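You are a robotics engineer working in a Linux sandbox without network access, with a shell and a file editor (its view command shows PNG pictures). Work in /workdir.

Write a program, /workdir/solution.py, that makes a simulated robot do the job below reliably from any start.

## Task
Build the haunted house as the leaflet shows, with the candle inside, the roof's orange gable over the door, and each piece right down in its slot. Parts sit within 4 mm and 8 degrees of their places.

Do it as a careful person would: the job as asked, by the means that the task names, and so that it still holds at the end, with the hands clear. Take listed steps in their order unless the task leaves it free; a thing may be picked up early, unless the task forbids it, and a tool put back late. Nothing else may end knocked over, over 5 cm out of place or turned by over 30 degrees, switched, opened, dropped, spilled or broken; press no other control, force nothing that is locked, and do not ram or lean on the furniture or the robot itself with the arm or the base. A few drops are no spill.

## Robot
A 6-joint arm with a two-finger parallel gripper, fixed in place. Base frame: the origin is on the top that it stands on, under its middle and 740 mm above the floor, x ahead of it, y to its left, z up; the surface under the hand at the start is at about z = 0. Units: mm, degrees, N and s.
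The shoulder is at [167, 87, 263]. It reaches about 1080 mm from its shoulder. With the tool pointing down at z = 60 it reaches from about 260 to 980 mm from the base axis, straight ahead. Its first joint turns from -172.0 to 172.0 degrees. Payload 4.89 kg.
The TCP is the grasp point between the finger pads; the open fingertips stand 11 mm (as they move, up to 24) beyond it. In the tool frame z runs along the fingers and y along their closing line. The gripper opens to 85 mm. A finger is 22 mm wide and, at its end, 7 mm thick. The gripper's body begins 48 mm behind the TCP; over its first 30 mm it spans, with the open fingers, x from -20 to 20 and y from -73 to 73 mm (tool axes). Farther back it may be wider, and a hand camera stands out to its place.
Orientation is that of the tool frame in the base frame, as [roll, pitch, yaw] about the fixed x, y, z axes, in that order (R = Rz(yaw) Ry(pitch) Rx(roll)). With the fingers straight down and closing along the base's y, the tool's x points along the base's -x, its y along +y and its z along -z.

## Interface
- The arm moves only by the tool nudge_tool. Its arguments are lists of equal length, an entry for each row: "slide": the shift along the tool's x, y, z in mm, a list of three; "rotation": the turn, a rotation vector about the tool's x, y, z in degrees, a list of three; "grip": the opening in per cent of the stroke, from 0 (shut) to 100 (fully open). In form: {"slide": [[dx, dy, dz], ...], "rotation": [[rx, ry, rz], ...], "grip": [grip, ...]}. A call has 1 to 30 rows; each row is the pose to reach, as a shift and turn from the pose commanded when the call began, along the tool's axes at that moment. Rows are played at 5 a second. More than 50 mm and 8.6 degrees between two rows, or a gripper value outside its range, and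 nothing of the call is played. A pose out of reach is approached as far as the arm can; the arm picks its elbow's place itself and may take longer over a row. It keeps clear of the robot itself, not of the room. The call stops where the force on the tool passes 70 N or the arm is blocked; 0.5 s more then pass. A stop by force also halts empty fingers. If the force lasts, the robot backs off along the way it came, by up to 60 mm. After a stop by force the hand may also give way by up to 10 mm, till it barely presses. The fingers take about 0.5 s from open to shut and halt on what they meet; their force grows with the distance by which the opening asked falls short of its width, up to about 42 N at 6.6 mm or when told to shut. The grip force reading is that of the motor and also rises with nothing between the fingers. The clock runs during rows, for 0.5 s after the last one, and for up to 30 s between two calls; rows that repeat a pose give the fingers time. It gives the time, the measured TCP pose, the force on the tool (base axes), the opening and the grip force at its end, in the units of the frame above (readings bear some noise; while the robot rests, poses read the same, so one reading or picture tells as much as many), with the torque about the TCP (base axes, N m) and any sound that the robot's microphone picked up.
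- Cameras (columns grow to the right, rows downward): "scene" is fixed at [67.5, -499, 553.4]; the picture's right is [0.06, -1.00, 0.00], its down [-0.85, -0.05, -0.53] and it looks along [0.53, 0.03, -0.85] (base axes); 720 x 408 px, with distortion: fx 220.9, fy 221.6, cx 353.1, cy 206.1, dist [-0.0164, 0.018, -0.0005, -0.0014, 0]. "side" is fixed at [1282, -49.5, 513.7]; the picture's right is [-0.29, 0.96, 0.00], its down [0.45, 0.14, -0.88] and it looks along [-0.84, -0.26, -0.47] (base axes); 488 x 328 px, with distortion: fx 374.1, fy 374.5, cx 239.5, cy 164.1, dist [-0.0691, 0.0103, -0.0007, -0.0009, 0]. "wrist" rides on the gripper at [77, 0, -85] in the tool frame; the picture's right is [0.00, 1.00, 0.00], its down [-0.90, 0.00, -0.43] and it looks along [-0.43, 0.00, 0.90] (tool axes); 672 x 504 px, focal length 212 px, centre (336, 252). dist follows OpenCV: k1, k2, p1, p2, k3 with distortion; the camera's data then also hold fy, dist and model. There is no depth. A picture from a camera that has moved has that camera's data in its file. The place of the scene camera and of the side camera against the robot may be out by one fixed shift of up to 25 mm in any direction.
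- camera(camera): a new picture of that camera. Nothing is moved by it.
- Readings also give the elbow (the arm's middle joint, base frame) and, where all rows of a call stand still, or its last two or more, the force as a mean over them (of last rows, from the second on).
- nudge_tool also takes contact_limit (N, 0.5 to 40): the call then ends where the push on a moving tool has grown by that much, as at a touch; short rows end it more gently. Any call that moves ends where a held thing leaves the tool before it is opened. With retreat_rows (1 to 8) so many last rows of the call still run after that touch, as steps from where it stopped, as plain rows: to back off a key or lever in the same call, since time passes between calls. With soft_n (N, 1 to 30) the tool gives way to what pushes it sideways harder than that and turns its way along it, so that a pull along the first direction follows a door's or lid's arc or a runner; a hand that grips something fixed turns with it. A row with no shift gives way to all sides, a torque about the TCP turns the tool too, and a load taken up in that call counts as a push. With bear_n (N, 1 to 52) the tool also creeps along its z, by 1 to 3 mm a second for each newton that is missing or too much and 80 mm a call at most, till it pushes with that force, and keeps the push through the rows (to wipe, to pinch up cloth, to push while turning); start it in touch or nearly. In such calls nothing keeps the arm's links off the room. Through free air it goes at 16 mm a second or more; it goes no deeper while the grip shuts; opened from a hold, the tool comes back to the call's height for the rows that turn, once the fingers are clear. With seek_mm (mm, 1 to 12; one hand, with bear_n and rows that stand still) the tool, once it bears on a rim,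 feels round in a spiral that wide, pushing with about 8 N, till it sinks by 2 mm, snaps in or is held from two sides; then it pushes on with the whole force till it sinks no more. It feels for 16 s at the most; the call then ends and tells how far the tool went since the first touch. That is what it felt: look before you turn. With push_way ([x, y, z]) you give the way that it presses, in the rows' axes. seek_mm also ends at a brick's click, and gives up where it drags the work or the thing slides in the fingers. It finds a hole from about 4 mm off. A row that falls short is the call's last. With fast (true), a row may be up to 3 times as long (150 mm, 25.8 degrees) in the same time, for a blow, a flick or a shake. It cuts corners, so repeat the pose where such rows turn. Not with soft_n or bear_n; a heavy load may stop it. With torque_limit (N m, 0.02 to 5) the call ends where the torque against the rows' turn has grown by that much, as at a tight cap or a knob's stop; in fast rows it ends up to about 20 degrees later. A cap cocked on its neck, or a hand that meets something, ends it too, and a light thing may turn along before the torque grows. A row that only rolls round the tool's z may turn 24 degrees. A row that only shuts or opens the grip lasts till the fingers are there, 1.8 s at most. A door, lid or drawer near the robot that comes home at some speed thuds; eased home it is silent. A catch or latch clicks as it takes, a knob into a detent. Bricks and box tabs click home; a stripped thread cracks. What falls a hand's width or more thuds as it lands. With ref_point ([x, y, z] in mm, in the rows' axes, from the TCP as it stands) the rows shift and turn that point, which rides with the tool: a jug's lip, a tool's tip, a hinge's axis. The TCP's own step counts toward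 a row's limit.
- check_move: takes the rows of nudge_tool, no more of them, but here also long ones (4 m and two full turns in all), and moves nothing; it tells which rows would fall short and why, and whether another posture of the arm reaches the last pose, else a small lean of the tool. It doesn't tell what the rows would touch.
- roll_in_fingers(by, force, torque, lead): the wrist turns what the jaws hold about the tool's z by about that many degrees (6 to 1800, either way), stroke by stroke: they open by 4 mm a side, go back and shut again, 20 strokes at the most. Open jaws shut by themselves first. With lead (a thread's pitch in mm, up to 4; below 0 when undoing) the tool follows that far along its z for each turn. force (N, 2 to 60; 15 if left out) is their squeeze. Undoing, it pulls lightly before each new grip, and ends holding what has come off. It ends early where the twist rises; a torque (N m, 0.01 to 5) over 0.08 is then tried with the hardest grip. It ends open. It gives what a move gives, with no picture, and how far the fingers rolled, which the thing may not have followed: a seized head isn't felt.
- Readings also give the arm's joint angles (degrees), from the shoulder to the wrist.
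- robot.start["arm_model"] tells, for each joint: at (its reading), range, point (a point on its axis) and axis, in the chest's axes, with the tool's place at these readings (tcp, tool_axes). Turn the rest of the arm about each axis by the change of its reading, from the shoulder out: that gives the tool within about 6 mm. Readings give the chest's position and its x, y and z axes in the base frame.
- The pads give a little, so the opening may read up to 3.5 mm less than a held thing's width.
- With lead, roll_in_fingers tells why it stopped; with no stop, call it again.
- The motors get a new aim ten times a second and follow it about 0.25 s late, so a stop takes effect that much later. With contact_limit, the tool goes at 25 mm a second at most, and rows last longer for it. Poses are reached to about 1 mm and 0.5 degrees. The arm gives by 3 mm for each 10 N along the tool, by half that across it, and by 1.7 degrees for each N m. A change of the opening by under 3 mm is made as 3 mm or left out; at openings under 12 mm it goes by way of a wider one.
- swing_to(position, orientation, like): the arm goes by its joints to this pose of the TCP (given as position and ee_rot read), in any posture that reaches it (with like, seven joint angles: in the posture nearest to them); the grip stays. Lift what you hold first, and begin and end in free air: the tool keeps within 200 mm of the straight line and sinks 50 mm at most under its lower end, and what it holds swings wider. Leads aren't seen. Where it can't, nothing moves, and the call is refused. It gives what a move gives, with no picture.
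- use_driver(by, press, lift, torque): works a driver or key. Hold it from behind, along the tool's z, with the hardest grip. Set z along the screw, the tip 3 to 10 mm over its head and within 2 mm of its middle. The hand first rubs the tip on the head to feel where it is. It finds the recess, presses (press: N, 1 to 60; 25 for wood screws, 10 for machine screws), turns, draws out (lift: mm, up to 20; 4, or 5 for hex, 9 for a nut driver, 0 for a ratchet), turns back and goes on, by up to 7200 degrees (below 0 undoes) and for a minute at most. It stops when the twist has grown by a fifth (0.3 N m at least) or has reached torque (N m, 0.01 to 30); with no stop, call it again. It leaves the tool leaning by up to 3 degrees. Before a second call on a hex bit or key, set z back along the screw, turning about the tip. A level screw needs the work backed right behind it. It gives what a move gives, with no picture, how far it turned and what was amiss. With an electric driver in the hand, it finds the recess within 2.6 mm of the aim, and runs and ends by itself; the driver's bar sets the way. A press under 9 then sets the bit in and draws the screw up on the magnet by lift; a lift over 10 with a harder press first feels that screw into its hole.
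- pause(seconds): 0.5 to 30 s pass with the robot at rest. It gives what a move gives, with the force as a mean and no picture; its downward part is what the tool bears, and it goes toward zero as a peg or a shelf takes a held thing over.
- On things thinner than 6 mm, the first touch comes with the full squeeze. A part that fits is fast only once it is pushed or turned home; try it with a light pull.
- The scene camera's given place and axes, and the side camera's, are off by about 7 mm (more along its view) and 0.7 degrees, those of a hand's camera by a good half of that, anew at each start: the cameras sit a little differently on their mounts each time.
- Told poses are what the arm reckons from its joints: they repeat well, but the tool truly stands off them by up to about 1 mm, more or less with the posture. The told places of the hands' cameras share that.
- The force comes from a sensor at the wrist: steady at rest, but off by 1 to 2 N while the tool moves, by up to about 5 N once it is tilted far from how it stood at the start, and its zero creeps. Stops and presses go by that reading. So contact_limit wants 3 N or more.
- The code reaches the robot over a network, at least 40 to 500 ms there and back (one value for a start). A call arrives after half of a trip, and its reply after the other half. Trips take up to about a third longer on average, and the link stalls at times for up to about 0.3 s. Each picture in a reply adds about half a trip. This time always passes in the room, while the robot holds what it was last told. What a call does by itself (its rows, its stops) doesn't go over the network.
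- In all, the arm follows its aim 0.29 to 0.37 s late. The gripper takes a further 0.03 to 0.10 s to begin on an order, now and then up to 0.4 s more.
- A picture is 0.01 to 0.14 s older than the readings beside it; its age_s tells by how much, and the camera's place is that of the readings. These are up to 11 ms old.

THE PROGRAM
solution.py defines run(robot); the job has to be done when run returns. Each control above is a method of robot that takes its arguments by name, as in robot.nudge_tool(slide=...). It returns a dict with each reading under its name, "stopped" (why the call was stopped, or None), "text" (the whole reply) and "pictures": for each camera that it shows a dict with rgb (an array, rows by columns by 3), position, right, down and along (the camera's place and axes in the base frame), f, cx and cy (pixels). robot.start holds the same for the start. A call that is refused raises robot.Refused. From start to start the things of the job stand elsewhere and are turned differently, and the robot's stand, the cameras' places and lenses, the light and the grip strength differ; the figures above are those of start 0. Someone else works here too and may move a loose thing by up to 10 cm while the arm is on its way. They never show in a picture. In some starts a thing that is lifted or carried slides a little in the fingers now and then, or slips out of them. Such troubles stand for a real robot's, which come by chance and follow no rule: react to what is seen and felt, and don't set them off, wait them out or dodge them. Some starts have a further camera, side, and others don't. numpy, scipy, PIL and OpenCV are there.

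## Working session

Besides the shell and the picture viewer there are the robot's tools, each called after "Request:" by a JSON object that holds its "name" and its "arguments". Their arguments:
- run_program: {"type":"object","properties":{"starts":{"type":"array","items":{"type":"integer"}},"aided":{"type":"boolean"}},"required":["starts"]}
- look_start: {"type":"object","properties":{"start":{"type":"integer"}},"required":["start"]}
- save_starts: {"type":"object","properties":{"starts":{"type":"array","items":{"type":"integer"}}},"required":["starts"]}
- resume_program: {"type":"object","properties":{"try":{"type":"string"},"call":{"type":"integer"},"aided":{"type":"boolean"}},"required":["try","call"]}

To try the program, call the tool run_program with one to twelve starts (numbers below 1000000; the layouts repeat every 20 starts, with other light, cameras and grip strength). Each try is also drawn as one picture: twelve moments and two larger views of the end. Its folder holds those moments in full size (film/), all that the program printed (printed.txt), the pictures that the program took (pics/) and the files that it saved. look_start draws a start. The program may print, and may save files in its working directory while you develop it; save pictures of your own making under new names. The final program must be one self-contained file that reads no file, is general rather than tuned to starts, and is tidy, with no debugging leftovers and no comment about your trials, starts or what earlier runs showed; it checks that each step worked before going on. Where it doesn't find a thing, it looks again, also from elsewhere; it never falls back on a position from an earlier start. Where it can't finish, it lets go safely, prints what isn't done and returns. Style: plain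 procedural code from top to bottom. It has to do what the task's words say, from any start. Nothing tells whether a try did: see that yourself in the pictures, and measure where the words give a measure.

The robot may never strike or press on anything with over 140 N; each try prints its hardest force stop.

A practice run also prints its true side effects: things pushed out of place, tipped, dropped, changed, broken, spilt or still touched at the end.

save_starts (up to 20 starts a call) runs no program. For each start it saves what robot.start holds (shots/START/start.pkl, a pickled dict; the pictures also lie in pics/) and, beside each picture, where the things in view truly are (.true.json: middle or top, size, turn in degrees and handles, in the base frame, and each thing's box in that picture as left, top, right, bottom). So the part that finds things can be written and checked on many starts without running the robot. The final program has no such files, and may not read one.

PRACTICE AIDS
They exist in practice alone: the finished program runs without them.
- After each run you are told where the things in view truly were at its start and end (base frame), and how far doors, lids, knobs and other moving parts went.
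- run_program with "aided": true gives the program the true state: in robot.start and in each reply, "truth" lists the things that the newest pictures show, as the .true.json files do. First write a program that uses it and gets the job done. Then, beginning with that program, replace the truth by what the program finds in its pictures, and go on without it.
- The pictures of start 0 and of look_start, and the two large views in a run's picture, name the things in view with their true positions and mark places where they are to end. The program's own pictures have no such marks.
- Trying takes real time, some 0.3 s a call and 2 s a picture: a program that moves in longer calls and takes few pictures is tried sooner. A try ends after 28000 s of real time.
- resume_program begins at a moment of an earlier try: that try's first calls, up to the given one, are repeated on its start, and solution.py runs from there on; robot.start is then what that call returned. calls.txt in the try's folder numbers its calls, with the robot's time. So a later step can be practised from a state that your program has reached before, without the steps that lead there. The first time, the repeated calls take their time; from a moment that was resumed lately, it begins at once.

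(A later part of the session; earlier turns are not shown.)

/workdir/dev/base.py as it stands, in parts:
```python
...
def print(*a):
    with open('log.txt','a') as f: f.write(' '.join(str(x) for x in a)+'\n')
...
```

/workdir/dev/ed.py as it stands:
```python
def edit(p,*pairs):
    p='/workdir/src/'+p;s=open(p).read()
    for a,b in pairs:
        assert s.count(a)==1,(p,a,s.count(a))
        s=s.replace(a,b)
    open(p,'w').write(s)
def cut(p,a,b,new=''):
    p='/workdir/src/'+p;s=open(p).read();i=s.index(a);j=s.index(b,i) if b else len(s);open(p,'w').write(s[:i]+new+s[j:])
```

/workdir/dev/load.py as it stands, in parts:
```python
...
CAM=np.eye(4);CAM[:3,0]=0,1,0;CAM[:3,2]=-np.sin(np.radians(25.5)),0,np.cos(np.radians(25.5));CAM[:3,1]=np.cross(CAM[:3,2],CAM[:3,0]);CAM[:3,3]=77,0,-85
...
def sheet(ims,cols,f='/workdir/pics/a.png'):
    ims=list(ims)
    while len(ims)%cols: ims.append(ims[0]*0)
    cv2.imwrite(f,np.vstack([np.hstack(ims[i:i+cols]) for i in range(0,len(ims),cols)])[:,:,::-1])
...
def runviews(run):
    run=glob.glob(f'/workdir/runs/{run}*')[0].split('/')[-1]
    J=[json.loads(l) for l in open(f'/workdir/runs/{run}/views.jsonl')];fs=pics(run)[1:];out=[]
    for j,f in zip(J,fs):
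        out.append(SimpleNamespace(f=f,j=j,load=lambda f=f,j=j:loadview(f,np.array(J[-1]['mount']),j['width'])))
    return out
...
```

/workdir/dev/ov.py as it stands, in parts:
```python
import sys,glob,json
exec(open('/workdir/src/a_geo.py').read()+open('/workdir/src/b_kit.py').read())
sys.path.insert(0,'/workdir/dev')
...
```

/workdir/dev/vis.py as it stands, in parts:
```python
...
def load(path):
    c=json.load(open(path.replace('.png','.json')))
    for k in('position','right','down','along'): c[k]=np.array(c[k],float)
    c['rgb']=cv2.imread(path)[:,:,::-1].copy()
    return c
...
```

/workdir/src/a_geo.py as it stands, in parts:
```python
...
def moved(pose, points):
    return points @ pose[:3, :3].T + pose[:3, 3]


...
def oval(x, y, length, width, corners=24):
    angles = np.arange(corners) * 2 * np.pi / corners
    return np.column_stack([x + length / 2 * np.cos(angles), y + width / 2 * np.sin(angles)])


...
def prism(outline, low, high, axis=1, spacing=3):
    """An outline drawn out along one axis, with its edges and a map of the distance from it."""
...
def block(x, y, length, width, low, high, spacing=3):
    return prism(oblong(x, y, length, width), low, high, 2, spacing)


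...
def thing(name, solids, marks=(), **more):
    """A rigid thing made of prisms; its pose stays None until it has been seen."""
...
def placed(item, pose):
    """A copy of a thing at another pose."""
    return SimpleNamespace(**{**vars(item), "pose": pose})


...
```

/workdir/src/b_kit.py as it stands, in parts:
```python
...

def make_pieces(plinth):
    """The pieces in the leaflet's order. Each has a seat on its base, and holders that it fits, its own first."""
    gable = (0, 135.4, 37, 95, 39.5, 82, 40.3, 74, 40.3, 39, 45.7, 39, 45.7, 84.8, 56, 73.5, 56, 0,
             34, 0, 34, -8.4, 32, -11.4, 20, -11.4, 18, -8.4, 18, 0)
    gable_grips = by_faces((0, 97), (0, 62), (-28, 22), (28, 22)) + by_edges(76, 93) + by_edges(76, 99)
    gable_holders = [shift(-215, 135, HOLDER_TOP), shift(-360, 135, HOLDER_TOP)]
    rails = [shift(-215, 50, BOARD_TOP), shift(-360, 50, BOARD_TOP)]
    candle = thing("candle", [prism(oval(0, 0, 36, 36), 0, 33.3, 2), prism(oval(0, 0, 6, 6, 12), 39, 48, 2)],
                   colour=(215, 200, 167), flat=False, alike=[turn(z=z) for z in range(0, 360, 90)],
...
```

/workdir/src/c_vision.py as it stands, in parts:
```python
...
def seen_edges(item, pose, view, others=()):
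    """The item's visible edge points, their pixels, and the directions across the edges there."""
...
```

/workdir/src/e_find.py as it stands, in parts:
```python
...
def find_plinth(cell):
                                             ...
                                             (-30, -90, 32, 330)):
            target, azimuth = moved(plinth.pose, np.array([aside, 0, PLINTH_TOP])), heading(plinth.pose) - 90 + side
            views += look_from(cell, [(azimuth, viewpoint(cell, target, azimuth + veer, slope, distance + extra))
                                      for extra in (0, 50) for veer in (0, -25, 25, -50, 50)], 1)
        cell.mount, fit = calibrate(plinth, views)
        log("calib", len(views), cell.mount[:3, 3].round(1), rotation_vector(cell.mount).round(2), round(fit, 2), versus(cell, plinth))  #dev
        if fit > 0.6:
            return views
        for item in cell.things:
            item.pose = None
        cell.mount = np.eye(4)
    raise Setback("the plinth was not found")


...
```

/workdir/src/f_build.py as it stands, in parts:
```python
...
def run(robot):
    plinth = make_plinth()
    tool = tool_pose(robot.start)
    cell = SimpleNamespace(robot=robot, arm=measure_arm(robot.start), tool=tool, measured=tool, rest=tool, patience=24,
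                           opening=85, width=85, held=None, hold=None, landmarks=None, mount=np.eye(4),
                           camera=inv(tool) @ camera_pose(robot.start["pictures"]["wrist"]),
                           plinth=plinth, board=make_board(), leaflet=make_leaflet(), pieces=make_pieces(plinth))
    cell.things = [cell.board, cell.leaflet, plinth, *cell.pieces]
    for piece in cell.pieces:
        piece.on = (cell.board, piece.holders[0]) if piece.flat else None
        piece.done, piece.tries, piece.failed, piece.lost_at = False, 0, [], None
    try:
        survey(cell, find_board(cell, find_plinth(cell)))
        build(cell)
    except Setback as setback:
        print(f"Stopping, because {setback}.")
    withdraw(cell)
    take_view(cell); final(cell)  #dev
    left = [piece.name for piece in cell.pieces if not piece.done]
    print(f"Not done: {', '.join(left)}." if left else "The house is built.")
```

```bash
cd /workdir && cat dev/load.py dev/t10.py dev/t13.py dev/lg.sh; ls runs | tail -30; ls runs/023_start44 | head -20; ls shots | head -30
```

```text
import sys,glob,json,re,time,os
for f in sorted(glob.glob('/workdir/src/*.py')): exec(compile(open(f).read(),f,'exec'))
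CAM=np.eye(4);CAM[:3,0]=0,1,0;CAM[:3,2]=-np.sin(np.radians(25.5)),0,np.cos(np.radians(25.5));CAM[:3,1]=np.cross(CAM[:3,2],CAM[:3,0]);CAM[:3,3]=77,0,-85
def loadview(f,mount=np.eye(4),w=85):
    c=json.load(open(f.replace('.png','.json')));c['rgb']=cv2.imread(f)[:,:,::-1].copy()
    v=make_view(c,mount,placed(jaws(round(w)),camera_pose(c)@inv(CAM)));v.raw=c['rgb'];v.name=f[-13:-10];return v
def overlay(item,pose,v,size=440,others=(),zoom=1.15,col=(0,255,255),im=None):
    P,uv,n=seen_edges(item,pose,v,others)
    c=project(v,moved(pose,item.corners)).clip(-50,700);m=(c.min(0)+c.max(0))/2;s=size/(np.ptp(c,axis=0).max()*zoom+4)
    M=np.array([[-s,0,size/2+s*m[0]],[0,-s,size/2+s*m[1]]]);im=cv2.warpAffine(v.raw,M,(size,size),flags=cv2.INTER_CUBIC)
    im=np.clip(255*(im/230.)**0.7,0,255).astype('uint8');t=n[:,::-1]*[1,-1]*min(.7,4/s)
    for a,b in zip(uv-t,uv+t): cv2.line(im,tuple(((M@[*a,1])*16).astype(int)),tuple(((M@[*b,1])*16).astype(int)),col,1,cv2.LINE_AA,4)
    cv2.putText(im,v.name,(3,14),0,.5,(255,0,0));return im
def sheet(ims,cols,f='/workdir/pics/a.png'):
    ims=list(ims)
    while len(ims)%cols: ims.append(ims[0]*0)
    cv2.imwrite(f,np.vstack([np.hstack(ims[i:i+cols]) for i in range(0,len(ims),cols)])[:,:,::-1])
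def pics(run): return sorted(glob.glob(f'/workdir/runs/{run}/pics/*wrist.png'),key=lambda f:int(f.split('/')[-1].split('_')[0]))
def runviews(run):
    run=glob.glob(f'/workdir/runs/{run}*')[0].split('/')[-1]
    J=[json.loads(l) for l in open(f'/workdir/runs/{run}/views.jsonl')];fs=pics(run)[1:];out=[]
    for j,f in zip(J,fs):
        out.append(SimpleNamespace(f=f,j=j,load=lambda f=f,j=j:loadview(f,np.array(J[-1]['mount']),j['width'])))
    return out
def newcell():
    pl=make_plinth();c=SimpleNamespace(plinth=pl,board=make_board(),leaflet=make_leaflet(),pieces=make_pieces(pl),held=None)
    c.things=[c.board,c.leaflet,pl,*c.pieces];c.by={t.name:t for t in c.things};return c
def setposes(c,j):
    for t in c.things: t.pose=np.array(j['poses'][t.name]) if t.name in j['poses'] else None
    c.truth=j['truth']
exec(open('/workdir/dev/load.py').read())
import pickle
def log(*a): print(*a)
def reachable(cell,stops): return True
def setup(start,run,upto):
    st=pickle.load(open(f'shots/{start}/start.pkl','rb'))
    c=newcell();c.arm=measure_arm(st);c.tool=tool_pose(st)
    R=runviews(run);setposes(c,R[11].j)
    for p in c.pieces: p.on,p.failed=((c.board,p.holders[0]) if p.flat else None),[]
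    for p in c.pieces:
        if p.name==upto: break
        p.on=(p.base,p.seat);follow(c)
    return c
if __name__=='__main__':
  for start,run in ((7,'022_start47'),(3,'022_start43'),(5,'022_start45')):
    c=setup(start,run,'ghost');p=c.by['ghost'];seat=c.plinth.pose@p.seat
    print(start)
    for i,g in enumerate(p.grips):
        if g.sink: continue
        a=awkwardness(c,seat,g)
        if 180-slant(seat@g.pose)<62:
            r=grip_room(c,p,seat,g)
            if r>1: print(i,'w',g.width,'awk %.0f'%a,'room %.1f'%r,'lean %.0f'%(180-slant(seat@g.pose)),'last %.0f %.0f %.0f'%(posture(c,seat@g.pose).last,posture(c,p.pose@g.pose).last,posture(c,p.pose@turn(z=180)@g.pose).last))
__name__='x'
exec(open('/workdir/dev/t10.py').read())
def state(run,name,n):
    """cell as it was when the piece had been confirmed after view n"""
    R=runviews(run);c=newcell();s=int(run.split('start')[1])%20
    st=pickle.load(open(f'shots/{s}/start.pkl','rb'));c.arm=measure_arm(st);c.tool=tool_pose(st)
    setposes(c,R[n].j)
    for p in c.pieces:
        p.failed=[];p.on=slot_at(c,p,p.pose) if p.pose is not None else None
    return c,c.by[name],R
CASES=(('023_start48','door wall',38),('023_start48','crown',97),('023_start44','window wall',53),('023_start44','gravestone',127),('023_start44','ghost',153),('023_start44','crown',83))
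#!/bin/bash
grep -v "  slide\|measured\|update\|gripped ok\|over seat ok\|  hold\|FINAL\|inspect.*True\|^[A-Z ]*$" /workdir/runs/$1*/log.txt | sed 's/ ([-0-9. |]*) err/ err/; s/ off ([-0-9. |]*)//; s/  */ /g' | uniq | cut -c1-${2:-150}
011_start0
011_start1
011_start12
011_start2
011_start3
011_start5
011_start6
011_start7
012_start0
012_start2
012_start3
013_start20
014_start20
015_start20
016_start20
016_start22
017_start22
017_start23
017_start25
018_start22
018_start23
019_start22
020_start22
021_start27
021_start28
022_start43
022_start45
022_start47
023_start44
023_start48
calls.txt
film
film.png
log.txt
pics
printed.txt
solution.py
views.jsonl
0
1
10
11
12
13
14
15
16
17
18
19
2
3
4
5
6
7
8
9
```

View /workdir/start0/pics/000_side.png

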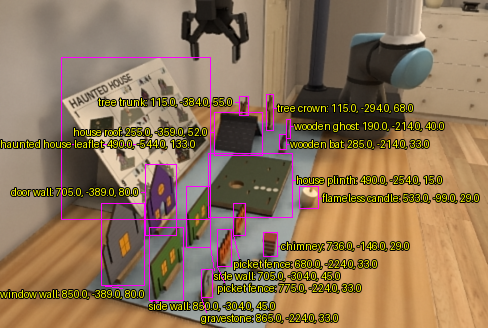

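View /workdir/start0/pics/000_scene.png

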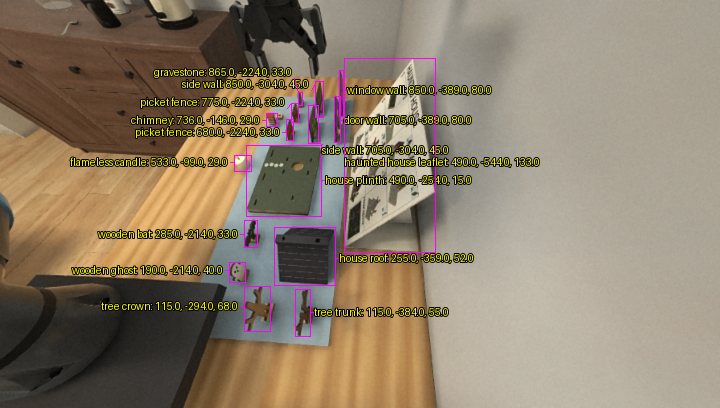

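```bash
cd /workdir && python - <<'E'
import cv2,numpy as np,glob,pickle
ims=[]
for s in (0,3,5,2,12,7):
    fs=sorted(glob.glob(f'shots/{s}/pics/*'))
    row=[]
    for cam in ('scene','side'):
        f=[x for x in fs if x.endswith(cam+'.png')]
        im=cv2.imread(f[0]) if f else np.zeros((328,488,3),'uint8')
        im=cv2.resize(im,(640 if cam=='scene' else 540,362));im=np.clip(255*(im/255.)**0.7,0,255).astype('uint8');cv2.putText(im,str(s),(5,20),0,.7,(0,0,255),2);row.append(im)
    ims.append(np.hstack(row))
cv2.imwrite('pics/a.png',np.vstack(ims[:4]))
st=pickle.load(open('shots/0/start.pkl','rb'))
print(st.keys());print(st['arm_model']);
for s in range(20):
    st=pickle.load(open(f'shots/{s}/start.pkl','rb'));print(s,st['chest position'],st['position'],st['arm_model']['point'][0],list(st['pictures']))
E
```

```text
dict_keys(['stopped', 'text', 'time', 'position', 'ee_rot', 'wrist_force', 'ft_torque', 'gripper_width', 'grip_force', 'joint angles', 'elbow', 'chest position', 'chest axes', 'pictures', 'arm_model'])
{'at': [-51.05, 8.56, 0.0, 98.39, 106.94, 90.04, -51.03], 'range': [[-170.0, 170.0], [-95.0, 112.0], [0.0, 0.0], [2.0, 164.0], [-66.0, 273.0], [-170.0, 170.0], [-175.0, 175.0]], 'point': [[60.0, 0.0, 0.0], [167.3, 86.8, 0.0], [167.3, 86.8, 0.0], [105.2, -44.8, 420.3], [340.9, -336.4, 306.0], [439.7, -256.6, 306.0], [502.5, -334.3, 206.0]], 'axis': [[0.0, 0.0, 1.0], [0.7777, 0.6287, 0.0], [0.0, 0.0, 0.0], [0.7777, 0.6287, 0.0], [-0.7777, -0.6287, 0.0], [-0.6287, 0.7777, 0.0002], [-0.0007, -0.0002, -1.0]], 'slides': [False, False, False, False, False, False, False], 'tcp': [502.4, -334.4, 63.9], 'tool_axes': [[-1.0, 0.0003, 0.0007], [0.0003, 1.0, -0.0002], [-0.0007, -0.0002, -1.0]]}
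0 [-0.0, 0.0, 263.1] [502.1, -334.6, 327.0] [60.0, 0.0, 0.0] ['scene', 'wrist', 'side']
1 [0.1, -0.2, 263.1] [466.8, -184.2, 320.6] [60.0, 0.0, 0.0] ['scene', 'wrist', 'side']
2 [0.0, 0.1, 262.9] [575.7, -110.3, 347.8] [60.0, 0.0, 0.0] ['scene', 'wrist', 'side']
3 [0.0, -0.1, 263.1] [498.0, -144.9, 336.5] [60.0, 0.0, 0.0] ['scene', 'wrist', 'side']
4 [0.1, -0.3, 262.9] [63.1, -579.6, 291.2] [60.0, 0.0, 0.0] ['scene', 'wrist', 'side']
5 [-0.2, -0.0, 263.0] [414.5, -239.1, 254.6] [60.0, 0.0, 0.0] ['scene', 'wrist', 'side']
6 [-0.2, -0.1, 263.2] [300.7, -395.4, 264.4] [60.0, 0.0, 0.0] ['scene', 'wrist', 'side']
7 [-0.2, 0.1, 263.2] [590.9, 134.3, 328.1] [60.0, 0.0, 0.0] ['scene', 'wrist', 'side']
8 [-0.0, 0.0, 263.1] [460.8, -247.5, 268.9] [60.0, 0.0, 0.0] ['scene', 'wrist', 'side']
9 [0.0, -0.0, 263.1] [267.1, -457.2, 308.8] [60.0, 0.0, 0.0] ['scene', 'wrist', 'side']
10 [-0.2, -0.0, 263.1] [471.2, -308.7, 253.3] [60.0, 0.0, 0.0] ['scene', 'wrist', 'side']
11 [-0.1, 0.0, 262.9] [585.9, -138.4, 353.3] [60.0, 0.0, 0.0] ['scene', 'wrist', 'side']
12 [0.0, -0.0, 263.0] [477.0, -56.2, 348.1] [60.0, 0.0, 0.0] ['scene', 'wrist', 'side']
13 [0.0, -0.0, 262.9] [352.4, -420.1, 340.7] [60.0, 0.0, 0.0] ['scene', 'wrist', 'side']
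14 [0.1, -0.1, 263.1] [477.5, -336.2, 267.2] [60.0, 0.0, 0.0] ['scene', 'wrist', 'side']
15 [-0.1, 0.1, 263.0] [513.9, 92.8, 293.4] [60.0, 0.0, 0.0] ['scene', 'wrist', 'side']
16 [0.1, 0.1, 262.8] [456.6, -158.8, 333.2] [60.0, 0.0, 0.0] ['scene', 'wrist', 'side']
17 [0.0, 0.0, 263.1] [476.6, -325.2, 329.4] [60.0, 0.0, 0.0] ['scene', 'wrist', 'side']
18 [-0.3, -0.1, 263.0] [273.1, -421.2, 283.5] [60.0, 0.0, 0.0] ['scene', 'wrist', 'side']
19 [-0.1, -0.1, 263.1] [517.9, -172.7, 277.3] [60.0, 0.0, 0.0] ['scene', 'wrist', 'side']
```

View /workdir/pics/a.png

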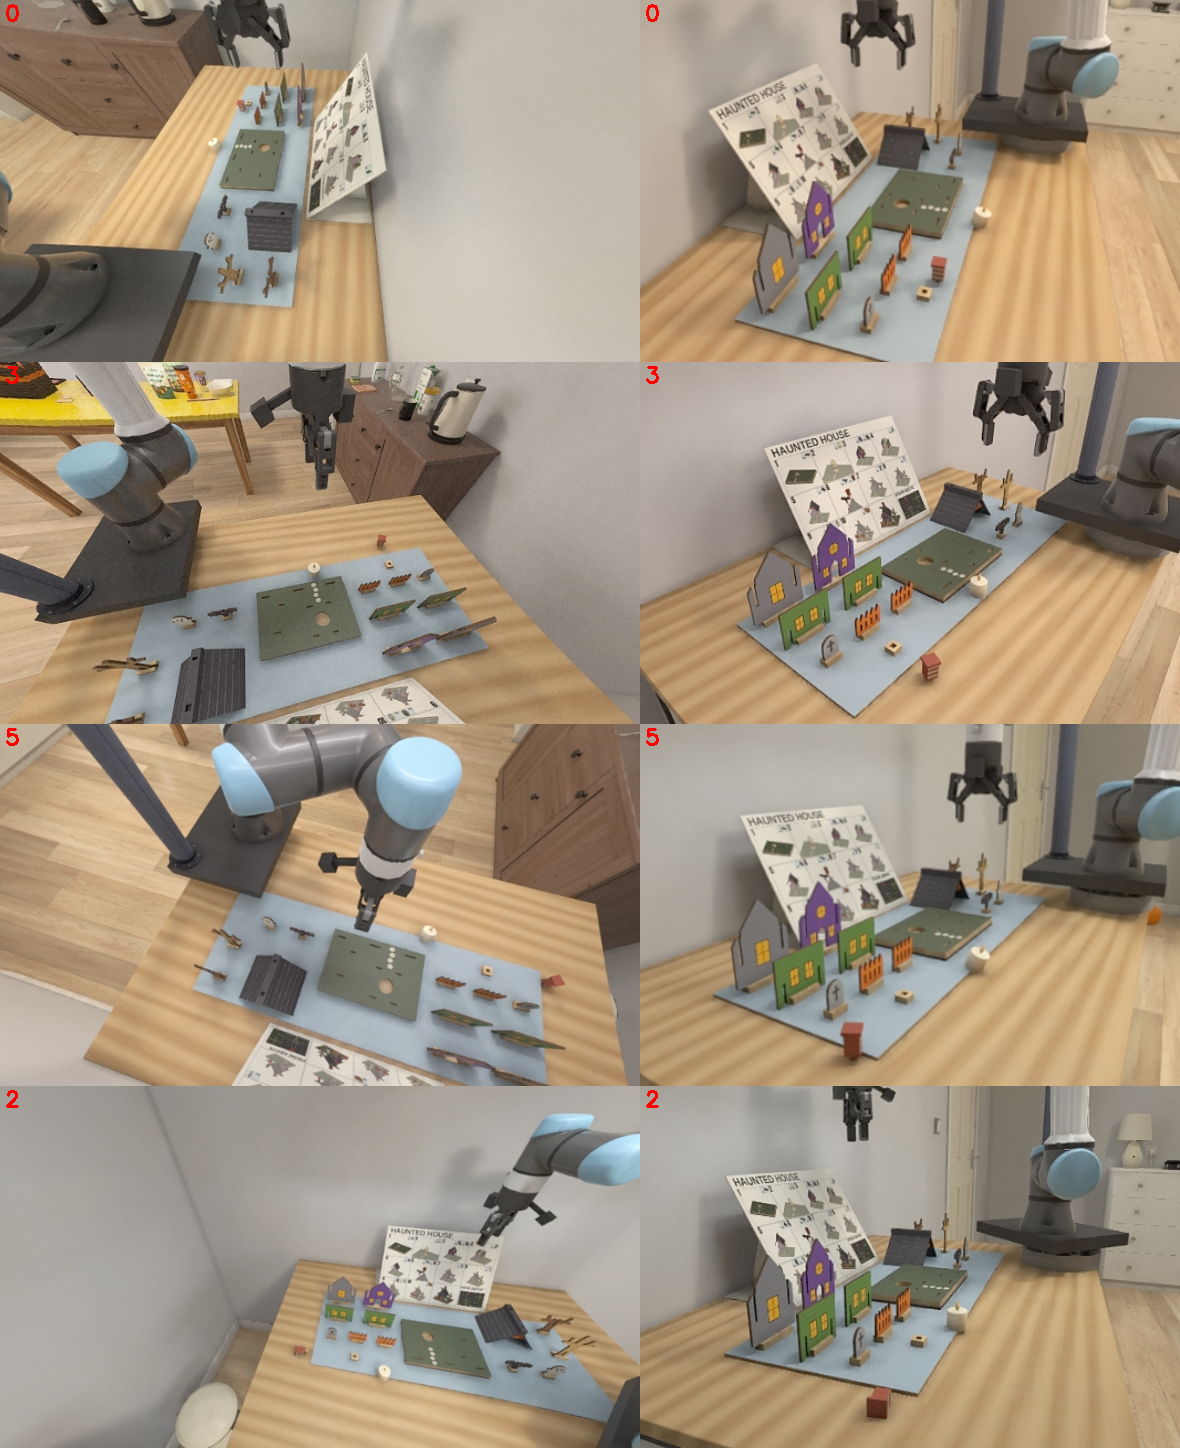

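```bash
cd /workdir && cat > dev/t14.py <<'E'
exec(open('/workdir/dev/load.py').read())
import pickle
def fixedproj(p,P):
    R=np.array([p['right'],p['down'],p['along']]);t=-R@np.array(p['position'])
    K=np.array([[p['f'],0,p['cx']],[0,p.get('fy',p['f']),p['cy']],[0,0,1]])
    return cv2.projectPoints(P.astype(float),cv2.Rodrigues(R)[0],t,K,np.array(p.get('dist',[0]*5),float))[0][:,0]
def ray(p,uv,z):
    R=np.array([p['right'],p['down'],p['along']]);K=np.array([[p['f'],0,p['cx']],[0,p.get('fy',p['f']),p['cy']],[0,0,1]])
    n=cv2.undistortPoints(np.array([[uv]],float),K,np.array(p.get('dist',[0]*5),float))[0,0];d=np.array([*n,1])@R;o=np.array(p['position']);return o+d*(z-o[2])/d[2]
if __name__=='__main__':
  for s,cam,off,pts in ((3,'scene',362,[(201,502),(186,590),(37,608)]),(5,'scene',724,[(169,860),(260,889),(300,810)]),(0,'scene',0,[(196,251),(32,245)])):
    p=pickle.load(open(f'shots/{s}/start.pkl','rb'))['pictures'][cam];h,w=p['rgb'].shape[:2]
    print(s,[ray(p,(u*w/640,(v-off)*h/362),100).round().tolist() for u,v in pts])
  for s,off,pts in ((3,362,[(72,590)]),(5,724,[(186,858)])):
    p=pickle.load(open(f'shots/{s}/start.pkl','rb'))['pictures']['scene'];h,w=p['rgb'].shape[:2]
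    print('mast',s,[ray(p,(u*w/640,(v-off)*h/362),104).round().tolist() for u,v in pts])
E
python dev/t14.py
```

```text
3 [[142.0, 143.0, 100.0], [143.0, -201.0, 100.0], [-168.0, -168.0, 100.0]]
5 [[-121.0, -203.0, 100.0], [155.0, -208.0, 100.0], [163.0, 86.0, 100.0]]
0 [[155.0, -230.0, 100.0], [153.0, 124.0, 100.0]]
mast 3 [[-117.0, -139.0, 104.0]]
mast 5 [[-77.0, -184.0, 104.0]]
```

```bash
cd /workdir && cat > dev/t15.py <<'E'
__name__='x'
exec(open('/workdir/dev/t14.py').read())
ims=[]
for s,cam in ((3,'scene'),(5,'scene'),(0,'scene'),(0,'side'),(3,'side'),(2,'side'),(8,'scene'),(9,'scene'),(12,'scene'),(13,'scene'),(14,'scene'),(16,'scene')):
    p=pickle.load(open(f'shots/{s}/start.pkl','rb'))['pictures'][cam];im=np.clip(255*(p['rgb']/255.)**0.6,0,255).astype('uint8').copy()
    for z in (100,80):
        c=np.array([[150,-212,z],[150,140,z],[-130,140,z],[-130,-212,z],[150,-212,z]])
        P=np.vstack([np.linspace(a,b,20) for a,b in zip(c,c[1:])]);ok=(P-p['position'])@np.array(p['along'])>80
        for uv in fixedproj(p,P)[ok]:
            if abs(uv).max()<2000: cv2.circle(im,tuple(uv.round().astype(int).tolist()),1,(255,0,0),-1)
    P=np.array([[-85,-170,z] for z in range(100,700,30)]);ok=(P-p['position'])@np.array(p['along'])>80
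    for uv in fixedproj(p,P)[ok]:
        if abs(uv).max()<2000:cv2.circle(im,tuple(uv.round().astype(int).tolist()),2,(255,255,0),-1)
    im=cv2.resize(im,(560,340));cv2.putText(im,str(s),(5,20),0,.7,(255,0,0),2);ims.append(im)
sheet(ims,3)
E
python dev/t15.py
```

```text
(no output)
```

View /workdir/pics/a.png

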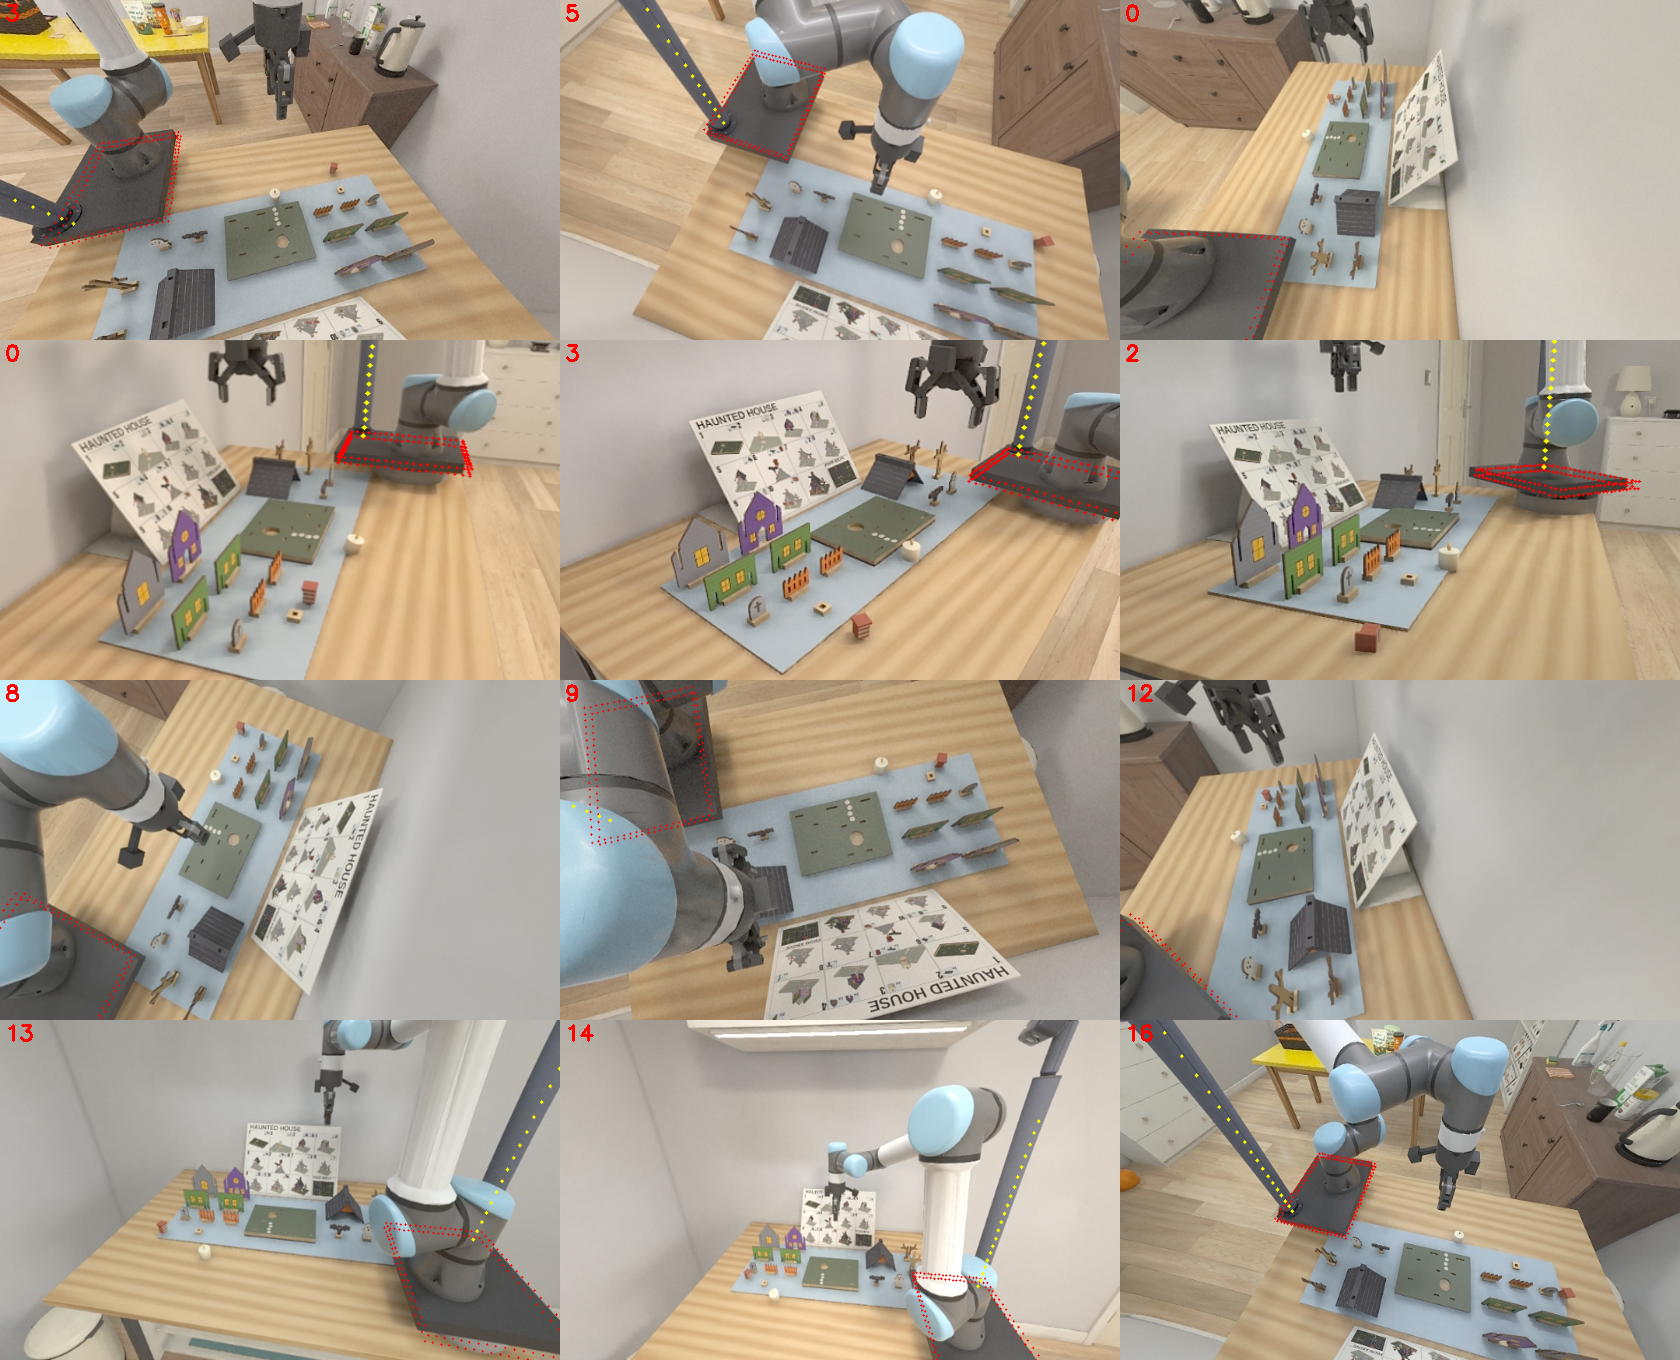

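```bash
cd /workdir && cat > dev/t15.py <<'E'
exec(open('/workdir/dev/load.py').read())
slab=thing('slab',[block(7.5,-42,285,346,80,100,6),prism(oval(0,0,220,220),0,80,2,6),prism(oval(60,0,150,150),100,200,2,6)]);slab.pose=np.eye(4)
ims=[];c=[]
for run in ('022_start47','022_start43','023_start44','023_start48'):
    for r in runviews(run):
        t=np.array(r.j['tool'])@CAM
        l=moved(inv(t),np.array([150,-215,100.]))
        if l[2]>100 and abs(l[0]/l[2])<1.1 and abs(l[1]/l[2])<0.8: c.append((norm(l),r))
c.sort(key=lambda x:x[0]);print(len(c))
for d,r in c[:60:7]:
    v=r.load();im=np.clip(255*(v.raw/255.)**0.55,0,255).astype('uint8').copy()
    P,uv,n=seen_edges(slab,slab.pose,v)
    for u in uv: cv2.circle(im,tuple(u.round().astype(int).tolist()),1,(255,0,0),-1)
    ims.append(im[::-1,::-1])
sheet(ims,3)
E
python dev/t15.py
```

```text
151
```

View /workdir/pics/a.png

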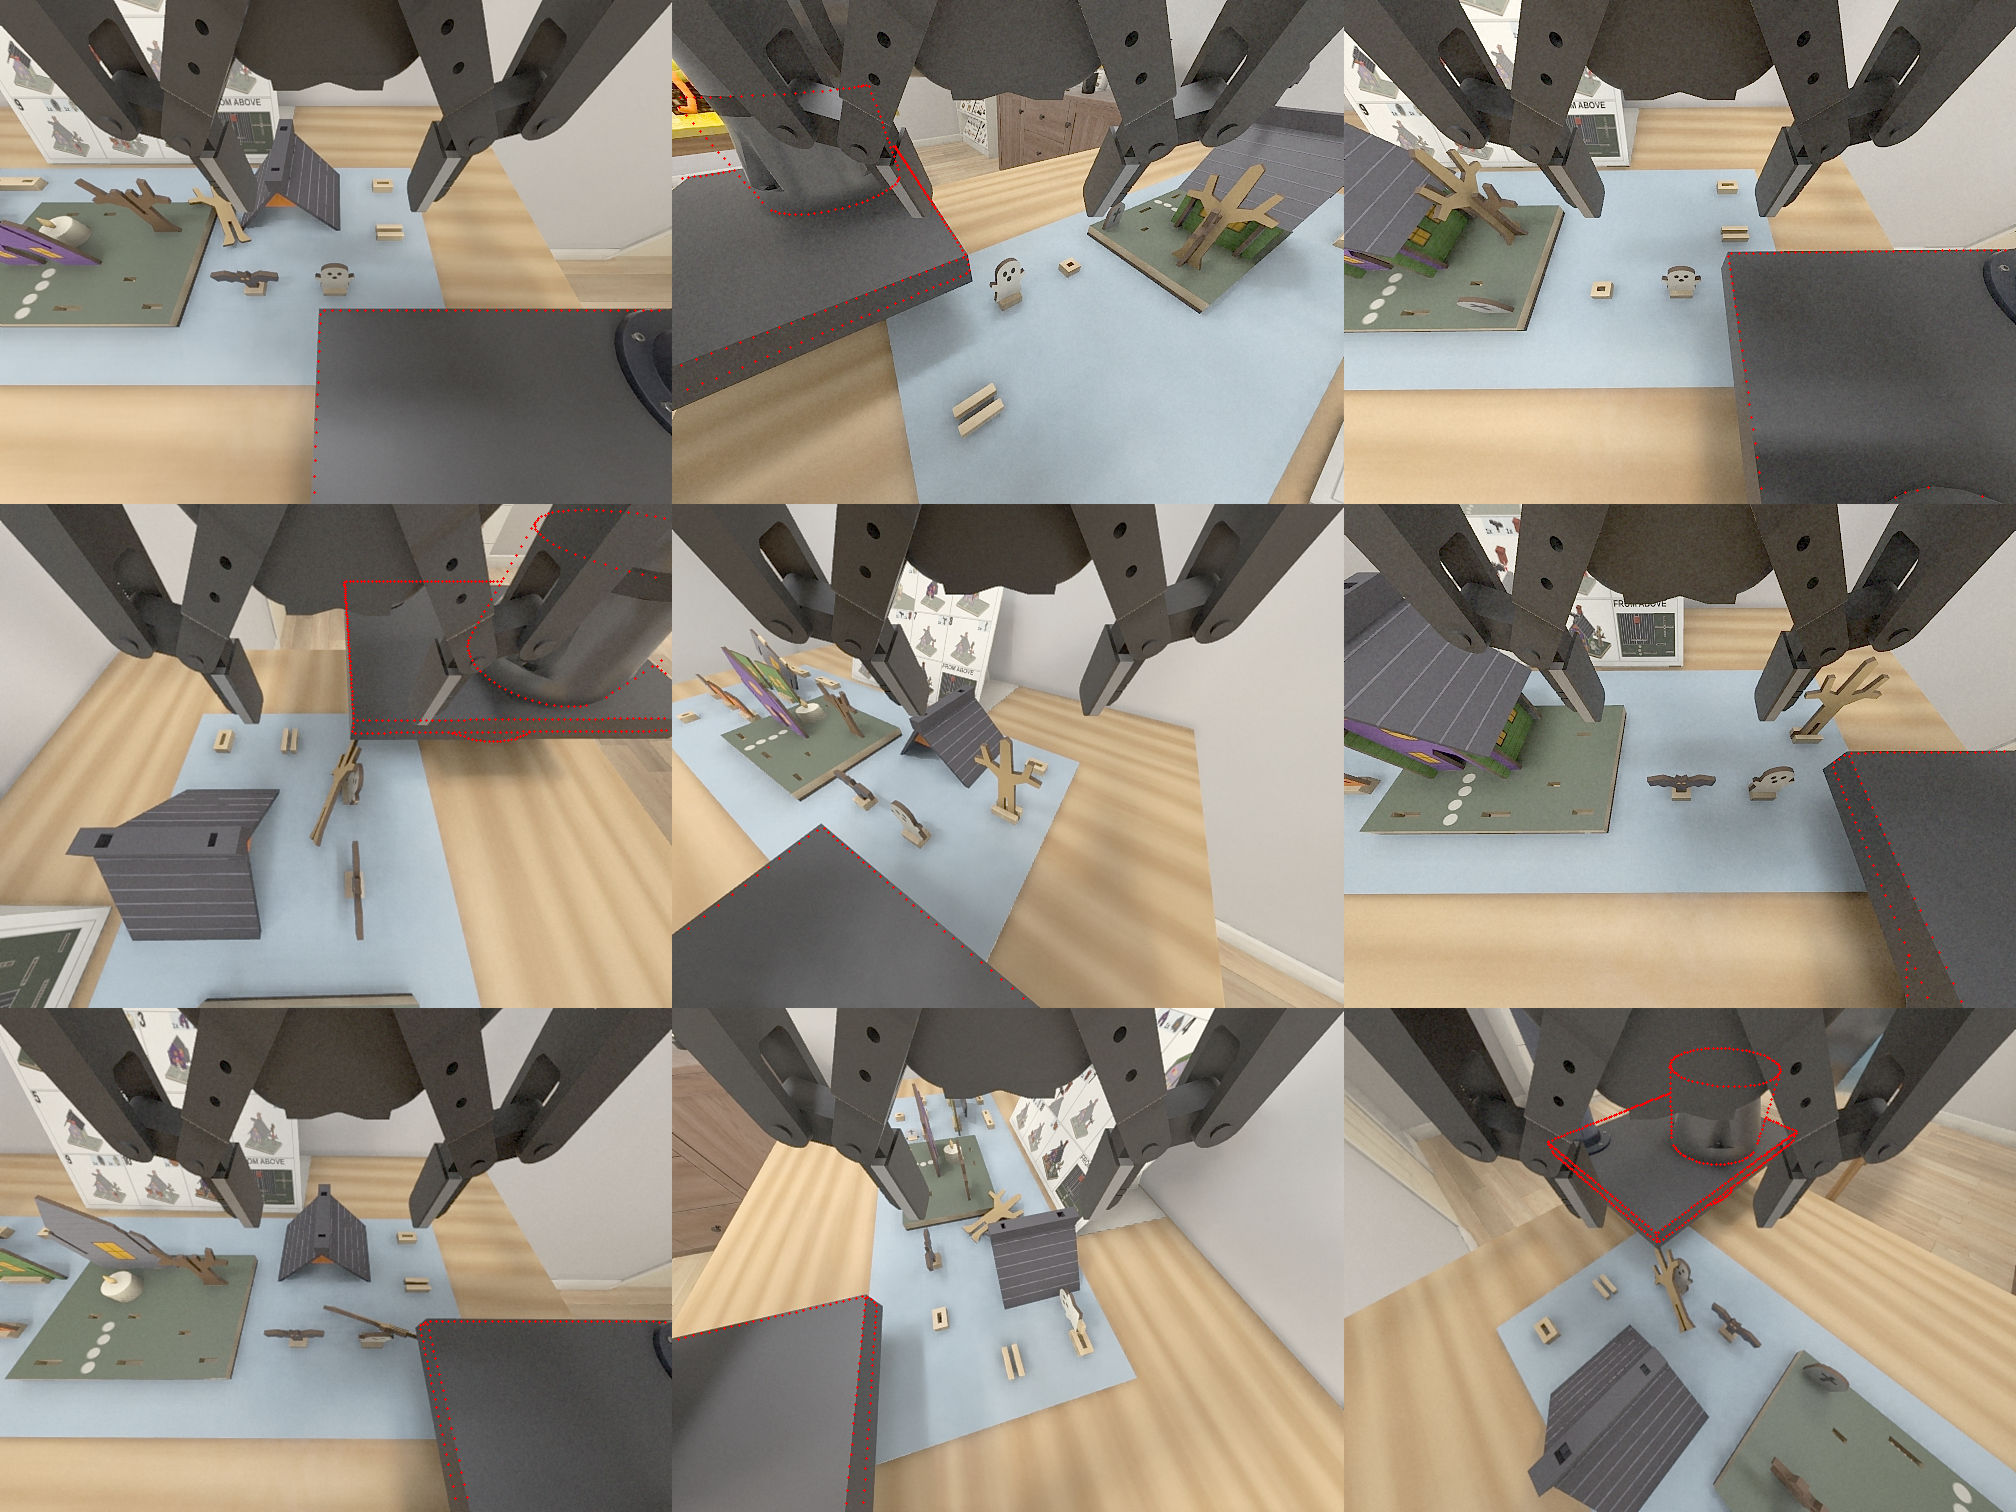

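```bash
cd /workdir && grep -l "slipped" runs/*/log.txt runs/*/printed.txt 2>/dev/null | tr '\n' ' '; echo; grep -h -B4 -A3 "slipped out of the fingers$" runs/0*/log.txt | cut -c1-170 | head -60; head -12 runs/022_start45/calls.txt | cut -c1-200; tail -3 runs/022_start45/calls.txt | cut -c1-200
```

```text
runs/016_start20/log.txt runs/017_start25/log.txt runs/021_start28/log.txt runs/023_start44/log.txt runs/023_start48/log.txt runs/016_start20/printed.txt runs/017_start25/printed.txt runs/021_start28/printed.txt runs/023_start44/printed.txt runs/023_start48/printed.txt 
  shut F=[0.0, -0.9, 0.4] w=4.8 g=32 off (-0.1 0.4 -0.8 | -0.0 -0.3 -0.0)
  lifted ok d=[-0.6 -0.1 -0.1] tilt 0/0 w=4.8
   stopped F=[0.4, -0.5, -0.6] w=0.0 g=27 STOP stopped in row 9: the held thing left the tool; the commanded pose is now the measured one
   SOUND ['heard: thud']
SETBACK the right wall slipped out of the fingers
DROPPED right wall from K [-139.   40.  233.] now (array([-180.,   86.,   23.]), 159.0, 89)
--
  shut F=[0.1, 0.5, 0.8] w=17.9 g=23 off (0.0 -0.4 -0.0 | 0.1 0.1 0.1)
  lifted ok d=[-0.1 -0.8  0.3] tilt 0/0 w=17.9
   stopped F=[-0.5, -0.2, 1.5] w=0.0 g=19 STOP stopped in row 8: the held thing left the tool; the commanded pose is now the measured one
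   SOUND ['heard: thud']
SETBACK the roof slipped out of the fingers
DROPPED roof from K [109.  69. 230.] now (array([185.,  89.,  61.]), -178.0, 7)
--
  plan window wall tested 2 [(22, 0, 0, 'seat', 'w5', 'lean 0 0', 'room 8.0 8.0')]
  shut F=[-0.2, -0.2, 0.4] w=4.8 g=17 off (-0.1 -0.1 0.0 | -0.0 0.2 0.1)
  gripped ok d=[ 0.3 -0.2  0. ] tilt 0/0 w=4.8
   stopped F=[0.4, 0.0, -0.8] w=0.0 g=15 STOP stopped in row 5: the held thing left the tool; the commanded pose is now the measured one
SETBACK the window wall slipped out of the fingers
DROPPED window wall from K [-220.  104.  126.]
DATA window wall 26 711.0 -360.0 126.0
RIGHT WALL
1 1.6 s nudge_tool
2 1.7 s check_move
3 1.9 s check_move
4 6.1 s nudge_tool
5 6.2 s camera
6 8.9 s check_move
7 9.1 s check_move
8 12.1 s nudge_tool
9 12.2 s camera
10 12.4 s check_move
11 12.6 s check_move
12 17.0 s nudge_tool
622 824.3 s check_move
623 828.3 s nudge_tool
624 828.4 s camera
```

```bash
cd /workdir && cp -r src dev/src_v3 && python - <<'E'
exec(open('dev/ed.py').read())
edit('b_kit.py',('''def make_pieces(plinth):''','''def make_stand():
    """The robot's own stand, foot and mast, in the base frame."""
    solids = [block(7.5, -42.5, 285, 345, 74, 100, 10), prism(oval(0, 0, 230, 230), 0, 74, 2, 30),
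              prism(oval(60, 0, 150, 150), 100, 320, 2, 30), prism(oval(-95, -175, 60, 60, 12), 100, 800, 2, 30)]
    return placed(thing("stand", solids, colour=(60, 60, 62)), np.eye(4))


def make_pieces(plinth):'''))
edit('f_build.py',('cell.things = [cell.board, cell.leaflet, plinth, *cell.pieces]','cell.things = [make_stand(), cell.board, cell.leaflet, plinth, *cell.pieces]'))
edit('e_find.py',('''        for item in cell.things:
            item.pose = None
''','''        for item in (plinth, cell.board, cell.leaflet, *cell.pieces):
            item.pose = None
'''))
E
sed -i 's/c.things=\[c.board,c.leaflet,pl,\*c.pieces\]/c.things=[make_stand(),c.board,c.leaflet,pl,*c.pieces]/; s/    for t in c.things: t.pose=np.array/    for t in c.things[1:]: t.pose=np.array/' dev/load.py
python - <<'E'
import json,glob
for s in (0,3,5,2,12):
    f=glob.glob(f'/workdir/shots/{s}/pics/*side.true.json')[0];T=json.load(open(f));T=T if isinstance(T,list) else T['things']
    print(s,[(t['name'][-8:],t.get('centre'),t.get('yaw')) for t in T if t['name'] in('house plinth','house board','house roof','flameless candle','chimney')])
print(T[0])
E
```

```text
0 [('e plinth', [490.0, -254.0, 15.0], 180.0), ('s candle', [533.0, -99.0, 29.0], 120.0), ('use roof', [255.0, -359.0, 52.0], 180.0), ('chimney', [736.0, -146.0, 29.0], 3.0)]
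3 [('e plinth', [440.0, -304.0, 15.0], -180.0), ('s candle', [490.0, -183.0, 32.0], -155.0), ('use roof', [205.0, -409.0, 52.0], 180.0), ('chimney', [737.0, -124.0, 23.0], -116.0), ('se board', [440.0, -324.0, 9.0], 180.0)]
5 [('e plinth', [490.0, -304.0, 15.0], 180.0), ('s candle', [614.0, -155.0, 30.0], 155.0), ('use roof', [255.0, -409.0, 52.0], 180.0), ('chimney', [931.0, -192.0, 23.0], -61.0), ('se board', [490.0, -324.0, 9.0], 180.0)]
2 [('e plinth', [491.0, 61.0, 15.0], -135.0), ('s candle', [536.0, 298.0, 32.0], -101.0), ('use roof', [399.0, -180.0, 52.0], -135.0), ('chimney', [748.0, 467.0, 11.0], -36.0)]
12 [('e plinth', [455.0, 25.0, 15.0], -135.0), ('s candle', [439.0, 222.0, 30.0], 178.0), ('use roof', [343.0, -224.0, 52.0], -45.0), ('chimney', [632.0, 312.0, 29.0], 107.0)]
{'name': 'house plinth', 'centre': [455.0, 25.0, 15.0], 'size': [250.0, 170.0, 18.0], 'yaw': -135.0, 'tilt': 0, 'foot_top_z': [6.0, 24.0], 'box': [219, 173, 336, 242]}
```

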